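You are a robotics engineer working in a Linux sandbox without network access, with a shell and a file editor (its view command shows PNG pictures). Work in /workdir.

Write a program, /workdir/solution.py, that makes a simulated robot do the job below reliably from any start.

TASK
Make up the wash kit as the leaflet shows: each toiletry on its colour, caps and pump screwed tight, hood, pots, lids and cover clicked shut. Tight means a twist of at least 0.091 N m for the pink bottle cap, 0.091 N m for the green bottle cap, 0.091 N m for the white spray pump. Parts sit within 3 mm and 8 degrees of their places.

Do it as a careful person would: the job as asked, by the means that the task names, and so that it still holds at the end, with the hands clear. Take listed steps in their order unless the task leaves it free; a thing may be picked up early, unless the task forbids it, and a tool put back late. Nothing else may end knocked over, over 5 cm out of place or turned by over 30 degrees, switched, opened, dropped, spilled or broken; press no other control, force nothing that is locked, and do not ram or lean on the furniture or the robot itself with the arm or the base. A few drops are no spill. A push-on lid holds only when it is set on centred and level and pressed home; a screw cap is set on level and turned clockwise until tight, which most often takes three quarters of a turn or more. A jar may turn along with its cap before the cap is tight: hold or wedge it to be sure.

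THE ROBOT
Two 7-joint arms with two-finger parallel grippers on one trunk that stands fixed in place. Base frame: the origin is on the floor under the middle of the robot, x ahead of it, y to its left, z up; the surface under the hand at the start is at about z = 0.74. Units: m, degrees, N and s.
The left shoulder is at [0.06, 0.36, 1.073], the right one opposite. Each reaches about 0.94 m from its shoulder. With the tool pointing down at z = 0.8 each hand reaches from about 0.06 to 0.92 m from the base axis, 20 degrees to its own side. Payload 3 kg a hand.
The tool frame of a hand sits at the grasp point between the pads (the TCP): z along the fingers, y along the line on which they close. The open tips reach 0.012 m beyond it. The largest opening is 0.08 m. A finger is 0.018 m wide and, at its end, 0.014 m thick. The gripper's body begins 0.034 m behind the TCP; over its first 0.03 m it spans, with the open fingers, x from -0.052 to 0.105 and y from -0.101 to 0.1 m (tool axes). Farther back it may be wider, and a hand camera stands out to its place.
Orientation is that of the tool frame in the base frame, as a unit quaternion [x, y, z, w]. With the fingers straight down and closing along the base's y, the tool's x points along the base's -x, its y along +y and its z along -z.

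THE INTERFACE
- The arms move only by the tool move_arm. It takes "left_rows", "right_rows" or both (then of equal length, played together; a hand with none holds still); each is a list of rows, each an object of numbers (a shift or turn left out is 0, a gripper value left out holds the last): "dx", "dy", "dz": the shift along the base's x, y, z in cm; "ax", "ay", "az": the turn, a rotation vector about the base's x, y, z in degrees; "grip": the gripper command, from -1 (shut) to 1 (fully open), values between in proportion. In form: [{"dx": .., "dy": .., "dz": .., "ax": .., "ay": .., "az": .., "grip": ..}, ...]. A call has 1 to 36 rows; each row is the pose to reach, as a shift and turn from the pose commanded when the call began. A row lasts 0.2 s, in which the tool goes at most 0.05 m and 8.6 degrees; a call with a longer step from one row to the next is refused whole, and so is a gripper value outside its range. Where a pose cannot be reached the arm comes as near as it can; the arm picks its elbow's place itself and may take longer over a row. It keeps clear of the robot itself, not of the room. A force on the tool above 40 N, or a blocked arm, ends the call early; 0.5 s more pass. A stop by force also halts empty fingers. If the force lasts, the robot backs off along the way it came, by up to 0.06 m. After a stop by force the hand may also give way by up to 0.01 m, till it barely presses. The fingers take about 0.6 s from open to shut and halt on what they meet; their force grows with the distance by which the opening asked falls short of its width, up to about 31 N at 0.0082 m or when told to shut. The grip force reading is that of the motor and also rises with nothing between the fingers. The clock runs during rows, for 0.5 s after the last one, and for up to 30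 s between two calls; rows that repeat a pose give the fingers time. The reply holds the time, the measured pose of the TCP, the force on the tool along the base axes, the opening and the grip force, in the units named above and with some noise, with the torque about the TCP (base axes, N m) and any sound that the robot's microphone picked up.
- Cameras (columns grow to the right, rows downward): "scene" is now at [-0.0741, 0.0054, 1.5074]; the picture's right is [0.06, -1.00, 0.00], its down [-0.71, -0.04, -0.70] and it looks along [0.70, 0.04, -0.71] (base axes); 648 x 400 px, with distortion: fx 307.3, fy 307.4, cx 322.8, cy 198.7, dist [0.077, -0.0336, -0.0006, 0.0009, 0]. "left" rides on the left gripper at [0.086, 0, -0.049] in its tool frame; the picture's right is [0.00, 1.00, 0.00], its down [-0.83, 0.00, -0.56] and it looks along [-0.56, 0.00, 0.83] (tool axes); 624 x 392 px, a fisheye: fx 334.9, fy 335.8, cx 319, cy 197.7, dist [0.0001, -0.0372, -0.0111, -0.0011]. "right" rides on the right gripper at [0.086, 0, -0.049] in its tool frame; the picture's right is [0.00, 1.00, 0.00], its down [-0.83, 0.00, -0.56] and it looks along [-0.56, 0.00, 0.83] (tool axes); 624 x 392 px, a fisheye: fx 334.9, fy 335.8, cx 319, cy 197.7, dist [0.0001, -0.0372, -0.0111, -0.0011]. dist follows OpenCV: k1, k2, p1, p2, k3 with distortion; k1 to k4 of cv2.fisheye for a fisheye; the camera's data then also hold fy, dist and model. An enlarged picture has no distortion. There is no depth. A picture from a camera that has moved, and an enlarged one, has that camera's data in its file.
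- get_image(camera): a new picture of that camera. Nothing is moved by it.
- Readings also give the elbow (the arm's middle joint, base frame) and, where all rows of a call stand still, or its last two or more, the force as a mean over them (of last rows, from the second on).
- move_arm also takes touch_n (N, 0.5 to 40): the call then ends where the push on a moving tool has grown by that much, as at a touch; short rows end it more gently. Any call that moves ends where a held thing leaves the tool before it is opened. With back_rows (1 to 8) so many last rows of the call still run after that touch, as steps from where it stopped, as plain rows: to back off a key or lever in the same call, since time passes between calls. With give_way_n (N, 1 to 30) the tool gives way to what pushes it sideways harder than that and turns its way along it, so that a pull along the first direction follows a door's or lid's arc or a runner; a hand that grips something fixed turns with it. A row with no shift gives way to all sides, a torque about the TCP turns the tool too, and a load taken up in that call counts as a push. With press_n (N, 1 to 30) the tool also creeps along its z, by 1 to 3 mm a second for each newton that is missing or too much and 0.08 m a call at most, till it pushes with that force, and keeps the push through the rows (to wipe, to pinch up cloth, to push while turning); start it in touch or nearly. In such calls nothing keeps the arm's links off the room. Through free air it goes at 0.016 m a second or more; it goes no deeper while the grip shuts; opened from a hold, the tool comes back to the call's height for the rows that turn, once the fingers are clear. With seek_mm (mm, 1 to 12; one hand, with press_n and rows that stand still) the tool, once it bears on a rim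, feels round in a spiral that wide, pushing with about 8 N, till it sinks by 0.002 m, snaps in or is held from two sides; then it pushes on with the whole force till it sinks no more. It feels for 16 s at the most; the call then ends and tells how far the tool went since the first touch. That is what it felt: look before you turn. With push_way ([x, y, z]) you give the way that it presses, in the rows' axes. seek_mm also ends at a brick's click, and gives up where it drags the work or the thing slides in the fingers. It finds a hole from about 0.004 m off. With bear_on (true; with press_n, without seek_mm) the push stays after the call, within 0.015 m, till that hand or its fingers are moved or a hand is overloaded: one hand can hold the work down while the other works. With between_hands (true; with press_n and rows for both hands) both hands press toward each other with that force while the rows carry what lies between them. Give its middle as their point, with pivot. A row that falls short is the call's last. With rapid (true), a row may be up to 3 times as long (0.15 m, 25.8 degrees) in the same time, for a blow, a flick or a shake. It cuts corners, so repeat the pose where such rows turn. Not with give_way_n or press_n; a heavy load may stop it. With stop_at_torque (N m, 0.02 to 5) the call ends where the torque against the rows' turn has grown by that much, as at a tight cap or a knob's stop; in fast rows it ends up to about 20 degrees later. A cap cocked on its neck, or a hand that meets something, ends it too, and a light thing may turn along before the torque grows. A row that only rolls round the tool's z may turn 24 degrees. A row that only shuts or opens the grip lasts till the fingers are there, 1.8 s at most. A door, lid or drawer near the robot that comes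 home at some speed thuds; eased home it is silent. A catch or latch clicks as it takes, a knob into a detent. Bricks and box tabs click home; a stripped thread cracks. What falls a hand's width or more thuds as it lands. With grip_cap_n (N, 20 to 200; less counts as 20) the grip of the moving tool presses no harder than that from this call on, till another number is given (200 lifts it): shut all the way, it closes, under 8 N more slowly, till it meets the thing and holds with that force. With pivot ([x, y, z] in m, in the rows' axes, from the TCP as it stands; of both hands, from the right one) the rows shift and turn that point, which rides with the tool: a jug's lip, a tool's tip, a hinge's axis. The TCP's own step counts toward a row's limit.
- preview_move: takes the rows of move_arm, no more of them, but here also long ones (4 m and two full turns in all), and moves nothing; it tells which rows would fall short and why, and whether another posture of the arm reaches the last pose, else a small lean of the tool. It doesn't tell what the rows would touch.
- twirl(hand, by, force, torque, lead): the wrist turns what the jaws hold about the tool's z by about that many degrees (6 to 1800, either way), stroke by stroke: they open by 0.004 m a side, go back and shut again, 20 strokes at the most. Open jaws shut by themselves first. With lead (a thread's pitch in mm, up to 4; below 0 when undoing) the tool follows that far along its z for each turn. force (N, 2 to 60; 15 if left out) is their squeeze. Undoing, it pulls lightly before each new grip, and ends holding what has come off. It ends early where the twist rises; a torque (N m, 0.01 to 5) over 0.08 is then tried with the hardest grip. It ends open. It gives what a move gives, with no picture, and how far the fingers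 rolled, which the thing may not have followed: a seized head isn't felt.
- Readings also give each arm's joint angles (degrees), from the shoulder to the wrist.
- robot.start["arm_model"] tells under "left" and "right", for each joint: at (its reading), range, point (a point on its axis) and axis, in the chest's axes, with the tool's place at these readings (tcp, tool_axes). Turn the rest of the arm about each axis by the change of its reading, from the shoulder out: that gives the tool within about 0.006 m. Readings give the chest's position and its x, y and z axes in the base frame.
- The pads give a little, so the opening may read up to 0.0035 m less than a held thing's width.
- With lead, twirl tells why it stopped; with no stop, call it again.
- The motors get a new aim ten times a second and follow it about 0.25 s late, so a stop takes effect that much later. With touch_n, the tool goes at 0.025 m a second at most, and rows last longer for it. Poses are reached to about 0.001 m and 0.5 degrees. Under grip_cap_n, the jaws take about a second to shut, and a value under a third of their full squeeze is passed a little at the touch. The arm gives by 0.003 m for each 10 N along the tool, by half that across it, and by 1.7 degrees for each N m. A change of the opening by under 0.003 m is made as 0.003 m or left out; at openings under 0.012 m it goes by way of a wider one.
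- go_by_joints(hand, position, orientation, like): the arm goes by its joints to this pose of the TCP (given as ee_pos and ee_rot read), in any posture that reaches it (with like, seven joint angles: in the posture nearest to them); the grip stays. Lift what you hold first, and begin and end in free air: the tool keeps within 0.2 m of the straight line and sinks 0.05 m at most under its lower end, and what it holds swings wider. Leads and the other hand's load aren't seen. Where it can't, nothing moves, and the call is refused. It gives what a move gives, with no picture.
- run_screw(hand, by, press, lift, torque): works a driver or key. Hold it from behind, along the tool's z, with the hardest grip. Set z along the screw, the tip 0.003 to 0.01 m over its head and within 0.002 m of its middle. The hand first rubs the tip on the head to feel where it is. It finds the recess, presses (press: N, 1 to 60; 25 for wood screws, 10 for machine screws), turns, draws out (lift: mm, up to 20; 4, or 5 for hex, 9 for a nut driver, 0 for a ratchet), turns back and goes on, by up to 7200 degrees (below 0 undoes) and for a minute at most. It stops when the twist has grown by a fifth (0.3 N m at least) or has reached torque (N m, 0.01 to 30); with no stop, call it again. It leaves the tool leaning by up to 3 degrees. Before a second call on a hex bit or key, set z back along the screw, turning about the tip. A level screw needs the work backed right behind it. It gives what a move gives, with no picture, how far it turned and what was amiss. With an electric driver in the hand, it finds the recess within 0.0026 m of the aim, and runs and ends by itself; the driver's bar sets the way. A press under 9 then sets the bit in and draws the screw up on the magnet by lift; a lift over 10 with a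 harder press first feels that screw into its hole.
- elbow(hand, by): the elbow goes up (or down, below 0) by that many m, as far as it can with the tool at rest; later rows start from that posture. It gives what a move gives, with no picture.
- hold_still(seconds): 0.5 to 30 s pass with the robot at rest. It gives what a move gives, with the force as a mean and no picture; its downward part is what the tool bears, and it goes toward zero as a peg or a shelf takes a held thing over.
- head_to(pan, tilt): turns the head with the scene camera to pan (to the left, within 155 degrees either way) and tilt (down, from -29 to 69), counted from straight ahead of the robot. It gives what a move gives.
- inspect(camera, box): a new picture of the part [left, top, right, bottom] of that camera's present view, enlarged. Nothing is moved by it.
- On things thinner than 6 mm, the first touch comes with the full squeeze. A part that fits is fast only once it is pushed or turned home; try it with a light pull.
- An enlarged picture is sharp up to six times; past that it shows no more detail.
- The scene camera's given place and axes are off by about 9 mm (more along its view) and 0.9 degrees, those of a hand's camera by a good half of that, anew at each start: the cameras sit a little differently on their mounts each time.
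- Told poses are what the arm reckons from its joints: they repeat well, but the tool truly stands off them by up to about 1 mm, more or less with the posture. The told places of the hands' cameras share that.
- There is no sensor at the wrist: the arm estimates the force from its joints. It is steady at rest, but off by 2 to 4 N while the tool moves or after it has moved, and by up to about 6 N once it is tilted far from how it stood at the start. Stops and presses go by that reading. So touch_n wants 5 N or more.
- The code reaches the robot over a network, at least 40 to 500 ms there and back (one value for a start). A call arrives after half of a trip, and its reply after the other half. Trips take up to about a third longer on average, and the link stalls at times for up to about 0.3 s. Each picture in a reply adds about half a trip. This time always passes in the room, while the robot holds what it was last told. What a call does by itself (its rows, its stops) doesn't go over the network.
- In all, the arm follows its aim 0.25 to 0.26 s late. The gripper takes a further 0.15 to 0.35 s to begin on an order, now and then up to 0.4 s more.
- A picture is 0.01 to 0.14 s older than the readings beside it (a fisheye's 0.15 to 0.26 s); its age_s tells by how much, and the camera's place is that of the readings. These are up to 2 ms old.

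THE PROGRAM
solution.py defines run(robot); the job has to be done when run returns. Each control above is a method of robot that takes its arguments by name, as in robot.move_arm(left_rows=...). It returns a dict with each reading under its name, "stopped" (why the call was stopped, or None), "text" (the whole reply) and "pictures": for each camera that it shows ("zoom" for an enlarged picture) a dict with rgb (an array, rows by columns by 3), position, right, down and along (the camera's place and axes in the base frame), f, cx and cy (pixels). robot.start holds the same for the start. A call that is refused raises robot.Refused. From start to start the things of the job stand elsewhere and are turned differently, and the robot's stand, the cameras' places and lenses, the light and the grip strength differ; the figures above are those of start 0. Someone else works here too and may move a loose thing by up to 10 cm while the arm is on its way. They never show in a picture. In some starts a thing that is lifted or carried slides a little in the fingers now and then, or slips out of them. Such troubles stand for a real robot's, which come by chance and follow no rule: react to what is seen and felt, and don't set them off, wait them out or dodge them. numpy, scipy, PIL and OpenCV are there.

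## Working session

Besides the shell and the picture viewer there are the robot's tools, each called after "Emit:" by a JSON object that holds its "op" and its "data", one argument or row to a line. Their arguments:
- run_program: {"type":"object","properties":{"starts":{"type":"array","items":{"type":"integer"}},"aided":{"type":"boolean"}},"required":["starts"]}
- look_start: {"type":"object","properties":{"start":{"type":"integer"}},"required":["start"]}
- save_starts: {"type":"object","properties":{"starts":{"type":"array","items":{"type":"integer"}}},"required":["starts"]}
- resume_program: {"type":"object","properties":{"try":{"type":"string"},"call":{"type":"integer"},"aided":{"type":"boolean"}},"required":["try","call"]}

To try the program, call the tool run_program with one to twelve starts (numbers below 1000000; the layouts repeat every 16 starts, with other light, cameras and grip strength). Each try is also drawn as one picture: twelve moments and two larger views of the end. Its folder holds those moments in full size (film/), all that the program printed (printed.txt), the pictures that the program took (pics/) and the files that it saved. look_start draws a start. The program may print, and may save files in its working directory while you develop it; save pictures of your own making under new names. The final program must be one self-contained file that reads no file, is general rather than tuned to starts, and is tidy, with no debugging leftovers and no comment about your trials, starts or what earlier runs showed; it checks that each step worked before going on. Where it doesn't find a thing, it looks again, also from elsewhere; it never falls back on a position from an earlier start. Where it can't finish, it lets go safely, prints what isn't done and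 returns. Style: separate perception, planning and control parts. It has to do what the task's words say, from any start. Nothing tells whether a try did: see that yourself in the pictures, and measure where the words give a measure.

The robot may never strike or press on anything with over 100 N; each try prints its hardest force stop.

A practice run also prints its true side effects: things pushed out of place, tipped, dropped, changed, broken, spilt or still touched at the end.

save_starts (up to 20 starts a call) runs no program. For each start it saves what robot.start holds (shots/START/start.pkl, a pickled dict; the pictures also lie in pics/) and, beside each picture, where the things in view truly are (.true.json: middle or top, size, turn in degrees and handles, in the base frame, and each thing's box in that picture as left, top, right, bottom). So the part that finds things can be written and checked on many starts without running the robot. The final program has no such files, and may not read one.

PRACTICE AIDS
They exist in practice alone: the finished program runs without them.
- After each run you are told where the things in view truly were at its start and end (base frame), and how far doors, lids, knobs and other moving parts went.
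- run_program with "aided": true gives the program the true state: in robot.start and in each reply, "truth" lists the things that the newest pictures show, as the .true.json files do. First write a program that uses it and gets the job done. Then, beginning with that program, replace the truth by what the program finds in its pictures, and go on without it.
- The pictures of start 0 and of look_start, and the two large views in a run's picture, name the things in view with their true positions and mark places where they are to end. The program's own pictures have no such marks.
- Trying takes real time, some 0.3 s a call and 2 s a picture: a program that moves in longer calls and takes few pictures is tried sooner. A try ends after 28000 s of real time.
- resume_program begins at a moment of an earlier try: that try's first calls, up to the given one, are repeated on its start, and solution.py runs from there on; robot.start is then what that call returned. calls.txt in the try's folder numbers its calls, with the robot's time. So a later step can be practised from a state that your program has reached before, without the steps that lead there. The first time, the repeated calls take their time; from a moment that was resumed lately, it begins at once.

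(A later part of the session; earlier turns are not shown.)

```bash
cd /workdir; ls; wc -l src/*.py
```

```text
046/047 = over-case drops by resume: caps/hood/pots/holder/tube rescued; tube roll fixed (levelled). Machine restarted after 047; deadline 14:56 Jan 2
049: soap/ppot/lids over-case drops all rescued (seated hypothesis). 050 = OVER harness steps<=5 on 69-72
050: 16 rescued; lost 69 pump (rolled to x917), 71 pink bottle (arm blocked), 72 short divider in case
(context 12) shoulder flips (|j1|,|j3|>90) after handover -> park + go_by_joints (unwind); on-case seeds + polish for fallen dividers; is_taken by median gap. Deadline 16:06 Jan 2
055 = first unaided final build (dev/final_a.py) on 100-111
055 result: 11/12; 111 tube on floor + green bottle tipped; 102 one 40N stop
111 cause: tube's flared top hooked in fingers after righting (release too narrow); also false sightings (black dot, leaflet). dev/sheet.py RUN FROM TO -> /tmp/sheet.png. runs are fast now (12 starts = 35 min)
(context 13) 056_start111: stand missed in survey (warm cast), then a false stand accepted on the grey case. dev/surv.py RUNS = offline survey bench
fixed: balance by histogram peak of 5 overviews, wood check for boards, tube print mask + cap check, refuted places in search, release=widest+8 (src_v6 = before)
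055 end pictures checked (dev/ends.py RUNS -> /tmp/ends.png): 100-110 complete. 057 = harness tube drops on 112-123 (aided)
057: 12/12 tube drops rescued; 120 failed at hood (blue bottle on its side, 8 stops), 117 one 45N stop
__pycache__
build.sh
dev
mk.sh
pics
runs
shots
solution.py
src
src_v1
src_v2
src_v3
src_v4
src_v5
src_v6
start0
   115 src/0_head.py
   229 src/1_parts.py
   501 src/2_perception.py
   717 src/3_planning.py
   817 src/4_control.py
   279 src/5_job.py
  2658 total
```

```bash
cd /workdir; cat src/4_control.py
```

```text
# ======================================================================================
# Control
# ======================================================================================

DEAD_BAND = np.array([0.65, 0.65, 0.65, 0.3, 0.3, 0.3])
GIVE, DRIFT = 0.62, 0.11  # mm for each newton of downward push: upward, and away from the shoulder


@dataclass
class Grasp:
    """What a hand holds. taken, pose: the thing in the tool's frame, at first and now; source: where it stood."""
    name: str
    hold: Hold
    source: np.ndarray
    width: float
    taken: np.ndarray
    pose: np.ndarray
    first_look: np.ndarray = None


class Arm:
    """One arm with its gripper and camera. centre: where along the tool's y the fingers truly meet."""

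    def __init__(self, robot, side):
        self.robot, self.side = robot, side
        self.reach = Reach(1 if side == "left" else -1)
        self.grasp, self.clicked = None, False
        self.read(robot.start)
        self.camera = Camera(robot.start["pictures"][side], self.pose)
        self.aim, self.table, self.centres, self.first_joints = self.pose, NOMINAL_TABLE, [], self.joints

    @property
    def centre(self):
        return float(np.median(self.centres or [0]))

    @property
    def is_contorted(self):
        """Whether the shoulder has gone over into its mirrored posture, in which the elbow tends to hang low."""
        return abs(self.joints[[0, 2]]).max() > 90

    def centred(self, grasp):
        return grasp @ upright(y=-self.centre)

    def ask(self, control, **arguments):
        try:
            return getattr(self.robot, control)(**arguments)
        except self.robot.Refused as refusal:
            raise Trouble(f"the robot refused: {refusal}") from refusal

    def read(self, reply):
        def value(name):
            return np.array(reply[f"{self.side}_{name}"], float)

        self.pose = make_pose(1000 * value("ee_pos"), Rotation.from_quat(value("ee_rot")).as_matrix())
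        self.width, self.squeeze = 1000 * float(value("gripper_width")), float(value("gripper_force"))
        self.force, self.joints, self.reply, self.stopped = value("wrist_force"), value("joint angles"), reply, reply["stopped"]
        self.clicked |= any(sound in reply["text"] for sound in ("click", "snap"))

    def reckon(self, aim):
        """Keeps track of the commanded pose, which the arm follows within a dead band."""
        gap = 0.9 * np.clip(np.r_[(aim - self.pose)[:3, 3], turn_between(self.pose, aim)], -DEAD_BAND, DEAD_BAND)
        self.aim = make_pose(self.pose[:3, 3] + gap[:3], twist(gap)[:3, :3] @ self.pose[:3, :3])

    def rows(self, poses):
        """Poses as shifts and turns from the commanded one. A turn counts on past half a circle."""
        rows, last = [], np.zeros(3)
        for pose in poses:
            turned = turn_between(self.aim, pose)
            last = turned * (1 - 360 / np.linalg.norm(turned)) if np.linalg.norm(turned - last) > 180 else turned
            rows.append(dict(zip(("dx", "dy", "dz", "ax", "ay", "az"), map(float, (*(pose - self.aim)[:3, 3] / 10, *last)))))
        return rows

    def play(self, poses, opening=None, wait=0, **options):
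        rows = self.rows(poses)
        if opening is not None:
            rows[wait]["grip"] = float(np.clip(opening / 40 - 1, -1, 1))
        self.read(self.ask("move_arm", **{f"{self.side}_rows": rows}, **options))
        self.reckon(poses[-1])
        if any("out of reach" in key for key in self.reply):
            raise Trouble(f"the {self.side} hand fell short")
        if self.grasp and opening is None and "left the tool" in str(self.stopped):
            raise Missing(self.grasp.name)

    def can_reach(self, *tools):
        """Asks the arm whether it can come down to poses, one after the other."""
        corners = [raised(tool, lift) for tool in tools for lift in (80, 0, 80)]
        poses = [pose for start, end in zip([self.aim] + corners, corners)
                 for pose in self.reach.between(start, end, np.linspace(0, 1, 2 + int(self.reach.sweep(start, end)[1] / 60))[1:])]
        reply = self.ask("preview_move", **{f"{self.side}_rows": self.rows(poses)})
        return not any("fall short" in key for key in reply)

    def move(self, *corners, speed=200.0, opening=None):
        """Goes through poses in eased lines, in free air; a list of poses is a curve. The fingers move from the first pose on."""
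        poses, wait, start = [], None, self.aim
        for corner in corners:
            line = [start] + (corner if isinstance(corner, list) else [corner])
            poses, start = poses + self.reach.paced(line, speed) + line[-1:] * bool(self.grasp), line[-1]
            wait = len(poses) if wait is None else wait
        poses.append(start)
        for first in range(0, len(poses), 36):
            self.play(poses[first:first + 36], opening if first <= wait < first + 36 else None, wait - first)
            if self.stopped:
                raise Trouble(f"the {self.side} hand was stopped: {self.stopped}")

    def unwind(self):
        """Comes back to the posture of the start, if it can, with the tool where it is."""
        with suppress(Trouble):
            self.read(self.ask("go_by_joints", hand=self.side, position=list(self.reply[f"{self.side}_ee_pos"]),
                               orientation=list(self.reply[f"{self.side}_ee_rot"]), like=self.first_joints.tolist()))
            self.aim = self.pose
            note("  unwound", self.side, self.joints, self.stopped)

    def settle(self, pose, within=0.35, aside=3.0):
        """Comes up to a pose afresh until the dead band leaves the tool close to it."""
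        for attempt in range(5):
            if offset(self.pose, pose) < within:
                break
            self.play([upright(*aside * turn("z", 45 + 90 * attempt)[:2, 0], 3) @ pose, pose, pose])

    def feel(self, *corners, speed=12.0, force=6.0):
        """Goes slowly through poses, or until it touches. Tells whether it touched."""
        poses = []
        for start, end in zip((self.aim,) + corners, corners):
            count = int(np.clip(np.ceil(distance(start, end) / speed * 5), 2, 36 // len(corners)))
            poses += self.reach.between(start, end, np.linspace(0, 1, count + 1)[1:])
        self.play(poses, touch_n=force)
        return bool(self.stopped)

    def grip(self, opening):
        self.play([self.aim], opening)

    def bear(self, poses, force, **options):
        """Goes through poses, whatever their height, while it pushes down."""
        inward = -DRIFT * force * turn("z", self.reach.bearing(self.pose[:3, 3]))[:2, 0]
        poses = [upright(*inward, self.aim[2, 3] - pose[2, 3]) @ pose for pose in poses]
        self.play(poses, press_n=force, push_way=[0, 0, -1], **options)
        if not self.stopped:
            self.aim = raised(poses[-1], self.pose[2, 3] - GIVE * self.force[2] - poses[-1][2, 3])

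    def ease(self, pose):
        """Takes the push off again."""
        self.bear([pose] * 6, 4)
        self.play([raised(pose, self.pose[2, 3] - pose[2, 3])])

    def look(self, points):
        """An enlarged picture that holds the points."""
        reply = self.ask("inspect", camera=self.side, box=self.camera.box_round(self.pose, points))
        return View(reply["pictures"]["zoom"], self.camera)

    def in_view(self):
        """Points on what the hand itself brings into its camera's view."""
        held = [apply(self.grasp.pose, SHAPES[self.grasp.name].points)] if self.grasp else []
        return apply(self.pose, np.vstack([finger_points(self.width)] + held))


class Crew:
    """The two arms, which take turns over the table."""

    def __init__(self, robot, world):
        self.arms = self.left, self.right = Arm(robot, "left"), Arm(robot, "right")
        self.world, self.busy = world, self.left

    def obstacles(self, arm, *without):
        return Obstacles(self.world.cloud(*without), arm.table)

    def use(self, arm):
        """Makes way for an arm by parking the other."""
        if self.busy is not arm or arm.is_contorted and not arm.grasp:
            self.park(self.busy)
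        self.busy = arm
        return arm

    def arm_for(self, y):
        return self.use(self.left if y > 0 else self.right)

    def park(self, arm):
        rest = make_pose((470, 420 * arm.reach.sign, 1000), DOWN)
        if distance(arm.aim, rest) > 5:
            self.fly(arm, rest)
        if arm.is_contorted:
            arm.unwind()

    def travel(self, arm, goal, opening=None, doubt=0.0):
        """Moves a hand round all that is known. doubt: how much lower than it seems its load may hang."""
        if arm.grasp:
            load = apply(upright(z=doubt) @ arm.grasp.pose, SHAPES[arm.grasp.name].points)
            arm.move(*plan_carry(arm.reach, self.obstacles(arm, arm.grasp.name), arm.aim, goal, arm.width, load), speed=120)
        else:
            arm.move(*plan_way(arm.reach, self.obstacles(arm), arm.aim, goal, max(arm.width, opening or 0)), opening=opening)

    def fly(self, arm, goal):
        """Moves to a high pose, above all that may stand on the table."""
        height = max(arm.aim[2, 3], goal[2, 3])
        arm.move(raised(arm.aim, height - arm.aim[2, 3]), raised(goal, height - goal[2, 3]), goal)


SEARCH_ORDER = ("cover", "pink bottle", "green bottle", "blue bottle", "rack", "stand", "tube", "orange pot", "purple pot",
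                "pot lid", "soap holder", "soap lid", "soap", "pink cap", "green cap", "hood")
OVERVIEWS = ((950, 280, 0, 38), (810, 290, 0, 30), (640, 370, 0, 25), (620, 130, 0, 25), (730, 0, -20, 34))  # x, y, heading, slant
FURTHER_VIEWS = ((760, 110, -70, 25), (590, 130, 70, 20), (600, 420, -70, 20), (780, 400, 50, 28))
CALIBRATION = ((70, 40, 260, 0), (20, 48, 290, 0), (0, 34, 340, 130), (0, 34, 340, -130),  # swing, slant, span, aside
               (-40, 25, 240, 0), (-85, 42, 270, 0), (-130, 25, 250, 0), (-175, 10, 260, 0))
SURE = 0.55
GRIPPED, SLIDING, STILL = (1, 1, 0.25, 0.1, 0.5, 0.3), (0.15, 0.3, 4, 0.2, 2, 0.5), (0.02,) * 6


def surroundings(points, margin):
    """The corners of an upright prism that holds the points with a margin."""
    low, high = points.min(axis=0), points.max(axis=0)
    around = np.vstack([points[:, :2] + margin * way for way in BEARINGS.T[::15]])
    around = cv2.convexHull(around.astype(np.float32))[:, 0]
    return np.vstack([np.c_[around, np.full(len(around), z)] for z in (low[2], high[2] + margin / 2)])


class Lookout:
    """Takes the hands' cameras to where they see things, and keeps the world up to date."""

    def __init__(self, crew):
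        self.crew, self.world = crew, crew.world

    def overview(self, arm, x, y, heading, slant, half_width=150):
        patch = rectangle(arm.table + 20, 150, half_width, (x, y))
        self.crew.fly(arm, plan_look(arm.reach, Obstacles(np.zeros((0, 3)), arm.table + 115), patch, heading, slant, 380))
        return arm.look(patch)

    def calibration_views(self, arm, case):
        high = Obstacles(np.zeros((0, 3)), arm.table + 115)
        corners, views = apply(case, CASE.corners), []
        for swing, slant, span, aside in CALIBRATION:
            heading = arm.reach.bearing(case[:3, 3]) + swing * arm.reach.sign
            self.crew.fly(arm, plan_look(arm.reach, high, corners + aside * attitude(heading)[:, 1], heading, slant, span))
            views.append(arm.look(surroundings(corners, 18)))
        return views

    def calibrate(self, arm, views, slack):
        """Calibrates an arm's camera on views of the case. Gives the case's pose if the views agree on it."""
        for first in (True, False):
            sightings = [(view, detect_case(view, arm.table, 15 if first else 1)) for view in views]
            sightings = [(view, s) for view, s in sightings if s and s.support > 0.75]
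            if len(sightings) < 5:
                return None
            case = calibrate(arm.camera, sightings, arm.table, slack)
            note("calibrated", arm.side, len(sightings), case, max(offset(s.pose, case) for _, s in sightings), arm.camera.mount_error[:3, 3], arm.camera.focus)
            if max(offset(s.pose, case) for _, s in sightings) > (40 if first else 4):
                return None
            arm.table = case[2, 3]
        return case

    def first_views(self, arm):
        """Views of an arm's half of the table and, after them, views all round the case that calibrate its camera."""
        sign = self.crew.use(arm).reach.sign
        for spots in (OVERVIEWS, OVERVIEWS + FURTHER_VIEWS, FURTHER_VIEWS + OVERVIEWS):
            wide = [self.overview(arm, x, y * sign, heading * sign, slant) for x, y, heading, slant in spots]
            arm.camera.balance(wide)
            seen = next(filter(None, (detect_case(view, arm.table, 15) for view in wide[::-1])), None)
            close = self.calibration_views(arm, seen.pose) if seen else []
            case = self.calibrate(arm, wide + close, 3)
            if case is not None:
                self.world.put("case", case)
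                return wide, close
            arm.camera.mount_error, arm.camera.focus, arm.table = np.eye(4), 1.0, NOMINAL_TABLE
        raise Trouble("the case is not seen well enough")

    def on_table(self, views, name, level):
        """The ways in which views may show a part standing on the table: (sighting, poses, bases)."""
        shape, clutter, taken = SHAPES[name], self.world.cloud("cover", name), self.world.footprints(name).values()
        places = [pose for pose in candidates(views, shape, level)
                  if all(floor_gap(footprint(shape, pose), other) > -3 for other in taken) and not self.world.is_taken(name, pose)]
        return [(s, {name: righted(s.pose)}, {name: None}) for s in (confirm(views, shape, pose, clutter) for pose in places[:6])]

    def on_board(self, views, board, level, name):
        """The ways in which views may show a board with the parts that are still on it, and with the one named."""
        known = self.world.poses.get(board)
        slots = {part: slot for part, slot in BOARDS[board].items() if self.world.bases.get(part, board) == board or part == name}
        clutter, options = self.world.cloud("cover", board, *slots), []
        for pose in board_candidates(views, slots, level, [] if known is None else [yaw_of(known)]):
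            near = known is None or abs(wrap(yaw_of(pose) - yaw_of(known))) < 90 and offset(pose, known) < 130
            if near and colour_share(views, SHAPES[board], pose, clutter) > 0.3:
                sightings = {part: confirm(views, SHAPES[part], pose @ slot, clutter) for part, slot in slots.items()}
                supports = [sighting.support for sighting in sightings.values()]
                options.append((Sighting(pose, (np.mean(supports) + min(supports)) / 2),
                                {board: pose, **{part: righted(s.pose) for part, s in sightings.items()}}, dict.fromkeys(slots, board)))
        return options

    def after_fall(self, views, name, level):
< truncated lines 286-569 >
...ool)[:3, 3], arm=arm)
            raise Trouble(f"the fingers met something beside the {name}")
        error = apply(inverse(tool), arm.pose[:3, 3])
        arm.grip(hold.width - hold.squeeze)
        note("  took", name, "error", error, arm.squeeze, arm=arm)
        if not hold.width - 3.5 < arm.width < hold.width + 2.5 or arm.squeeze < 4:
            arm.grip(hold.width + hold.play)
            raise Trouble(f"the fingers did not close on the {name}")
        in_hand = upright(-error[0], 0, -error[2]) @ inverse(grasp)
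        arm.grasp = Grasp(name, hold, source, arm.width, in_hand, in_hand)

    def let_go(self, arm):
        hold, arm.grasp = arm.grasp.hold, None
        arm.grip(max(hold.width + hold.release, arm.width + 4))

    def nearest_arms(self, name):
        return sorted(self.crew.arms, key=lambda arm: -arm.reach.sign * self.world.poses[name][1, 3])

    def turning(self, name, without):
        """A way to turn a fallen part towards upright, or else to lay it where that can be done: (arm, transfer, goal)."""
        world, shape, pose = self.world, SHAPES[name], self.world.poses[name]
        for direct, arm in itertools.product((True, False), self.nearest_arms(name)):
            obstacles = self.crew.obstacles(arm, name, *without)
            spots = free_spots(arm.reach, shape, world.standing(name, arm.table), world.footprints(name).values(), 5)
            seats = [world.seat(name)] if shape is PUMP else spots
            for way, goal in (plan_righting(arm.reach, obstacles, shape, pose, seats) if direct
                              else plan_laying(arm.reach, obstacles, shape, pose, spots, seats)):
                if self.crew.use(arm).can_reach(pose @ way.grasp, raised(goal, way.hold.drop) @ way.grasp):
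                    note("  righting" if direct else "  laying", name, arm.side, "take", angles_of(pose @ way.grasp), "put", angles_of(goal @ way.grasp), "tilts", tilt_of(pose), tilt_of(goal), way.grasp[:3, 3], goal, way.hold.drop)
                    return arm, way, goal

    def turn_over(self, name):
        """Brings a fallen part a step nearer to standing. The pump cannot stand, so it goes into its bottle."""
        if SHAPES[name] is PUMP:
            self.lookout.measure(self.crew.busy, FITTINGS[name].base)
        arm, way, goal = self.unhindered(name, [self.world.poses[name]], lambda parts: self.turning(name, parts))
        entry, rest = (FITTINGS[name].entry, FITTINGS[name].rest) if SHAPES[name] is PUMP and tilt_of(goal) < 1 else (0, 2)
        self.relay(self.crew.use(arm), name, way, goal, entry, rest)

    def relay(self, arm, name, way, goal, entry=0.0, rest=2.0):
        """Takes a part that lies anyhow and puts it down in another pose."""
        self.take(arm, name, way)
        self.carry(arm, goal, entry + way.hold.drop)
        self.lower(arm, goal, max(entry, way.hold.drop), rest, way.hold.drop)
        self.let_go(arm)
        self.world.poses[name], self.world.bases[name] = goal, FALLEN

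    def lift_out(self, name):
        """Lifts a part that the fingers cannot get round out into the open, if enough of it stands out. Tells whether it did."""
        world, shape, pose = self.world, SHAPES[name], self.world.poses[name]
        for arm in self.nearest_arms(name):
            spots = free_spots(arm.reach, shape, pose, world.footprints(name).values())
            for way, goal in itertools.islice(plan_lifting(arm.reach, self.crew.obstacles(arm, name), shape, pose, spots), 12):
                if self.crew.use(arm).can_reach(pose @ way.grasp, raised(goal, way.hold.drop) @ way.grasp):
                    note("  lifting", name, arm.side, "take", angles_of(pose @ way.grasp), "put", angles_of(goal @ way.grasp), tilt_of(pose), way.grasp[:3, 3], goal, way.hold.width, way.hold.grope, way.hold.drop)
                    self.relay(arm, name, way, goal)
                    return True

    def passing(self, name, without):
        """A way to pass a divider that lies flat from hand to hand and to stand it up: (giver, pinch, meeting, taker, transfer, goal)."""
        shape, pose, use = SHAPES[name], self.world.poses[name], self.crew.use
        for giver, taker in itertools.permutations(self.nearest_arms(name)):
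            obstacles = self.crew.obstacles(taker, name, *without)
            spots = free_spots(taker.reach, shape, upright(*MEETING[:2], taker.table, 90), self.world.footprints(name, *without).values())
            for pinch, meeting, way in plan_handover(giver.reach, taker.reach, obstacles, shape, pose):
                goal = next(setting_down(taker.reach, obstacles, spots, way, meeting @ way.grasp), None)
                if (goal is not None and use(giver).can_reach(pose @ pinch.grasp, meeting @ pinch.grasp)
                        and use(taker).can_reach(meeting @ way.grasp, goal @ way.grasp)):
                    note("  passing", giver.side, "pinch", angles_of(pose @ pinch.grasp), angles_of(meeting @ pinch.grasp), pinch.grasp[:3, 3],
                         "taker", angles_of(meeting @ way.grasp), way.grasp[:3, 3], goal)
                    return giver, pinch, meeting, taker, way, goal

    def hand_over(self, name):
        """Picks up a divider that lies flat by its edges, takes it by its faces with the other hand, and stands it on the table."""
        giver, pinch, meeting, taker, way, goal = self.unhindered(name, [self.world.poses[name]], lambda parts: self.passing(name, parts))
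        self.take(self.crew.use(giver), name, pinch)
        self.crew.travel(giver, meeting @ inverse(giver.grasp.pose))
        held = giver.pose @ giver.grasp.pose
        far, near = (held @ upright(z=back) @ taker.centred(way.grasp) for back in (200, 20))
        try:
            self.crew.fly(taker, far)
            taker.move(far, near, speed=60, opening=way.hold.width + way.hold.play + 6)
            self.close_on(taker, name, way, held)
            self.let_go(giver)
            taker.grasp.source, self.crew.busy = goal, taker
        finally:
            empty = giver if self.crew.busy is taker else taker
            empty.move(empty.aim @ upright(z=-150), speed=60)
            self.crew.park(empty)
        self.put_back(taker)

    def draw_clear(self, name):
        """Draws a part out into the open with the fingertips, unless it would take the case along."""
        world, pose = self.world, self.world.poses[name]
        sunk = world.gap_to_case(name) < -30 and apply(pose, SHAPES[name].middle)[2] < world.poses["case"][2, 3] + RIM
        for arm in [] if sunk else self.nearest_arms(name):
            for start, end in plan_drawing(arm.reach, self.crew.obstacles(arm, name), SHAPES[name], pose, world.footprints(name).values()):
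                if self.crew.use(arm).can_reach(start, end):
                    self.crew.travel(arm, raised(start, 18), 0)
                    arm.feel(raised(start, -12), force=5)
                    depth = arm.pose[2, 3] - start[2, 3] - 2.5
                    note("  drawing", name, angles_of(start), (end - start)[:2, 3], depth, arm=arm)
                    arm.move(raised(start, depth), raised(end, depth), speed=25)
                    note("  drawn", arm=arm)
                    arm.move(raised(end, 10), speed=25)
                    world.poses[name], world.bases[name] = end @ inverse(start) @ pose, FALLEN
                    return self.lookout.look_over(arm, start, end)
        raise Trouble(f"there is no way to get at the {name}")

    def drag(self, arm, name, goal, holds, along=()):
        """Slides a thing over the table."""
        self.take(arm, name, self.choose(arm, name, goal, holds, 360, along))
        tool = goal @ inverse(arm.grasp.pose)
        arm.move(raised(tool, arm.aim[2, 3] - tool[2, 3]), speed=50)
        self.let_go(arm)

    def shift(self, arm, name, step, spin):
        """Lifts a packed stack by one of its parts, just off the floor, and sets it down moved and turned by so much."""
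        def goal():
            return upright(*step) @ self.world.poses[name] @ upright(yaw=spin)

        holds = [replace(hold, turns=hold.turns if SHAPES[name].period else ANY_TURN) for hold in HOLDS[SHAPES[name]]]
        self.take(arm, name, self.choose(arm, name, goal(), holds, 360))
        tool = goal() @ inverse(arm.grasp.pose)
        arm.move(raised(arm.aim, 2), raised(tool, 2), speed=60)
        arm.settle(raised(tool, 2), 0.45, 0)
        arm.feel(raised(tool, -0.5))
        note("  shifted", (arm.pose - tool)[:3, 3], arm=arm)
        self.world.put(name, goal())
        self.let_go(arm)

    def carry(self, arm, goal, entry):
        """Brings what has just been taken over a pose."""
        self.lookout.watch_hold(arm)
        self.crew.travel(arm, raised(goal, entry + 20) @ inverse(arm.grasp.pose))
        self.lookout.watch_hold(arm)

    def lower(self, arm, goal, entry, rest=0.0, drop=0.0):
        """Lowers what is held to a pose. Where it lands on an edge, it tries again a little to each side."""
        arm.clicked = False
        for nudge in NUDGES:
            aimed = upright(*nudge) @ goal
            tool = aimed @ inverse(arm.grasp.pose)
            path = [pose @ inverse(arm.grasp.pose) for pose in way_in(SHAPES[arm.grasp.name], aimed, entry)]
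            arm.move(path[0], speed=80)
            arm.settle(path[0])
            note("  over", (arm.pose - path[0])[:3, 3], turn_between(path[0], arm.pose))
            arm.feel(*path[1:], raised(tool, drop or -3))
            note("  lowered", (arm.pose - tool)[:3, 3], turn_between(tool, arm.pose), arm=arm)
            if arm.pose[2, 3] - tool[2, 3] > max(rest, drop) + 1.5:
                arm.feel(raised(tool, drop)) if drop else arm.bear([tool] * 6, 9)
                note("  urged", (arm.pose - tool)[:3, 3], arm=arm)
            if arm.pose[2, 3] - tool[2, 3] < max(rest, drop) + 2:
                return tool
            arm.move(raised(arm.pose, 4), speed=40)
        raise Trouble(f"the {arm.grasp.name} does not go in")

    def push(self, arm, tool, forces):
        """Pushes down ever harder, until something clicks."""
        for force in forces:
            if not arm.clicked:
                arm.bear([tool] * 6, force)
                note("  pressed", force, (arm.pose - tool)[:3, 3], arm=arm)
        arm.ease(tool)

    def rub(self, arm, start, end, radius):
        """Draws a lid that lies askew along under a light push, and then round in a spiral, so that it drops into place."""
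        arm.bear([start] * 2 + arm.reach.between(start, end, np.linspace(0, 1, 8)), 5)
        if arm.pose[2, 3] - end[2, 3] > 1:
            circles = [radius * min(1, 3 * s, 6 - 6 * s) * turn("z", 900 * s)[:2, 0] for s in np.linspace(0, 1, 34)]
            arm.bear([upright(*shift) @ end for shift in circles] + [end] * 2, 5)
        note("  rubbed", (arm.pose - end)[:3, 3], arm=arm)

    def press_home(self, arm, name, lying, forces):
        """Presses on the top of a part with the fingertips. Tells whether it clicked."""
        seat, top, arm.clicked = self.world.seat(name), upright(z=SHAPES[name].height), False
        askew = wrap(yaw_of(lying) - yaw_of(seat), SHAPES[name].period) if SHAPES[name].period else 0
        start, opening = upright(*(lying @ top)[:3, 3], yaw_of(seat) + askew), 22 * name.endswith(" pot")
        for tool in plan_push(arm.reach, self.crew.obstacles(arm, *self.world.stack(name)), (seat @ top)[:3, 3], opening):
            if arm.can_reach(tool):
                note("  push", angles_of(tool))
                home = arm.centred(tool)
                tool = start @ inverse(seat @ top) @ home
                self.crew.travel(arm, raised(tool, 18), opening)
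                arm.feel(raised(tool, home[2, 3] - tool[2, 3] - 2))
                note("  touched", (arm.pose - home)[:3, 3], arm=arm)
                for radius in (0, 2.5, 4):
                    if radius:
                        self.rub(arm, tool, home, radius)
                        tool = home
                    if arm.pose[2, 3] - home[2, 3] < ASKEW:
                        self.push(arm, tool, forces)
                    if arm.clicked or arm.pose[2, 3] - home[2, 3] < (0.5 if forces is PUSHES else 1.5):
                        return arm.clicked
                arm.ease(tool)
                raise Trouble(f"the {name} does not go home")
        raise Trouble(f"there is no way to press the {name}")

    def screw(self, arm, goal, turned=0.0):
        """Turns what is held clockwise under a push that keeps the bottle still, until the twist rises twice running."""
        height = inverse(arm.grasp.taken)[2, 3]
        axis = apply(arm.grasp.taken, (0, 0, height))

        def tool(heading):
            return make_pose(goal[:3, 3] + (0, 0, height), attitude(heading)) @ upright(*-axis)

        middle = arm.reach.bearing(goal[:3, 3]) - 45 * arm.reach.sign
        heading, stops = arm.reach.unwound(arm.pose)[0], 0
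        straight = arm.grasp.pose is arm.grasp.taken
        while stops < (2 if turned > 620 else 4) and turned < 1200:
            if heading < middle - STROKE / 2 + 30 or not straight:
                arm.ease(tool(heading) if straight else arm.pose)
                arm.grip(arm.grasp.hold.width + 9)
                level = raised(tool(heading), max(0, THREAD - turned / TURN_PER_MM))
                arm.move(level)
                heading, straight = middle + STROKE / 2, True
                arm.move(raised(tool(heading), level[2, 3] - tool(heading)[2, 3]))
                arm.grip(0)
            push = 20 if turned < 900 else 30
            arm.bear([tool(heading)] * 4, push)
            arm.bear([tool(h) for h in np.arange(heading - 7, middle - STROKE / 2, -7)], push, stop_at_torque=SCREW_TWIST)
            advance = heading - arm.reach.unwound(arm.pose)[0]
            stops = bool(arm.stopped) * (1 + stops * (advance < 25))
            heading, turned = heading - advance, turned + advance
            note("  turned", turned, stops, (arm.pose - tool(heading))[:3, 3], arm=arm)
        above = arm.pose[2, 3] - tool(heading)[2, 3]
        arm.ease(tool(heading))
        if above > 2.5:
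            raise Trouble(f"the {arm.grasp.name} does not screw down")

    def put_back(self, arm):
        """Returns what the hand holds to where it was taken from, unless it is in the kit already."""
        if self.world.is_packed(arm.grasp.name):
            arm.ease(arm.pose)
            return self.let_go(arm)
        tool = arm.grasp.source @ inverse(arm.grasp.pose)
        if offset(arm.pose, tool) > 8:
            over = raised(tool, 80 if SHAPES[arm.grasp.name] is PUMP else 35)
            self.crew.travel(arm, over, doubt=30)
            arm.settle(over)
        arm.feel(raised(tool, -2), speed=20)
        if SHAPES[arm.grasp.name] in DIVIDERS:
            arm.bear([tool] * 6, 10)
            arm.ease(tool)
        if self.world.has_fallen(arm.grasp.name):
            self.world.poses[arm.grasp.name] = arm.grasp.source
        self.let_go(arm)
```

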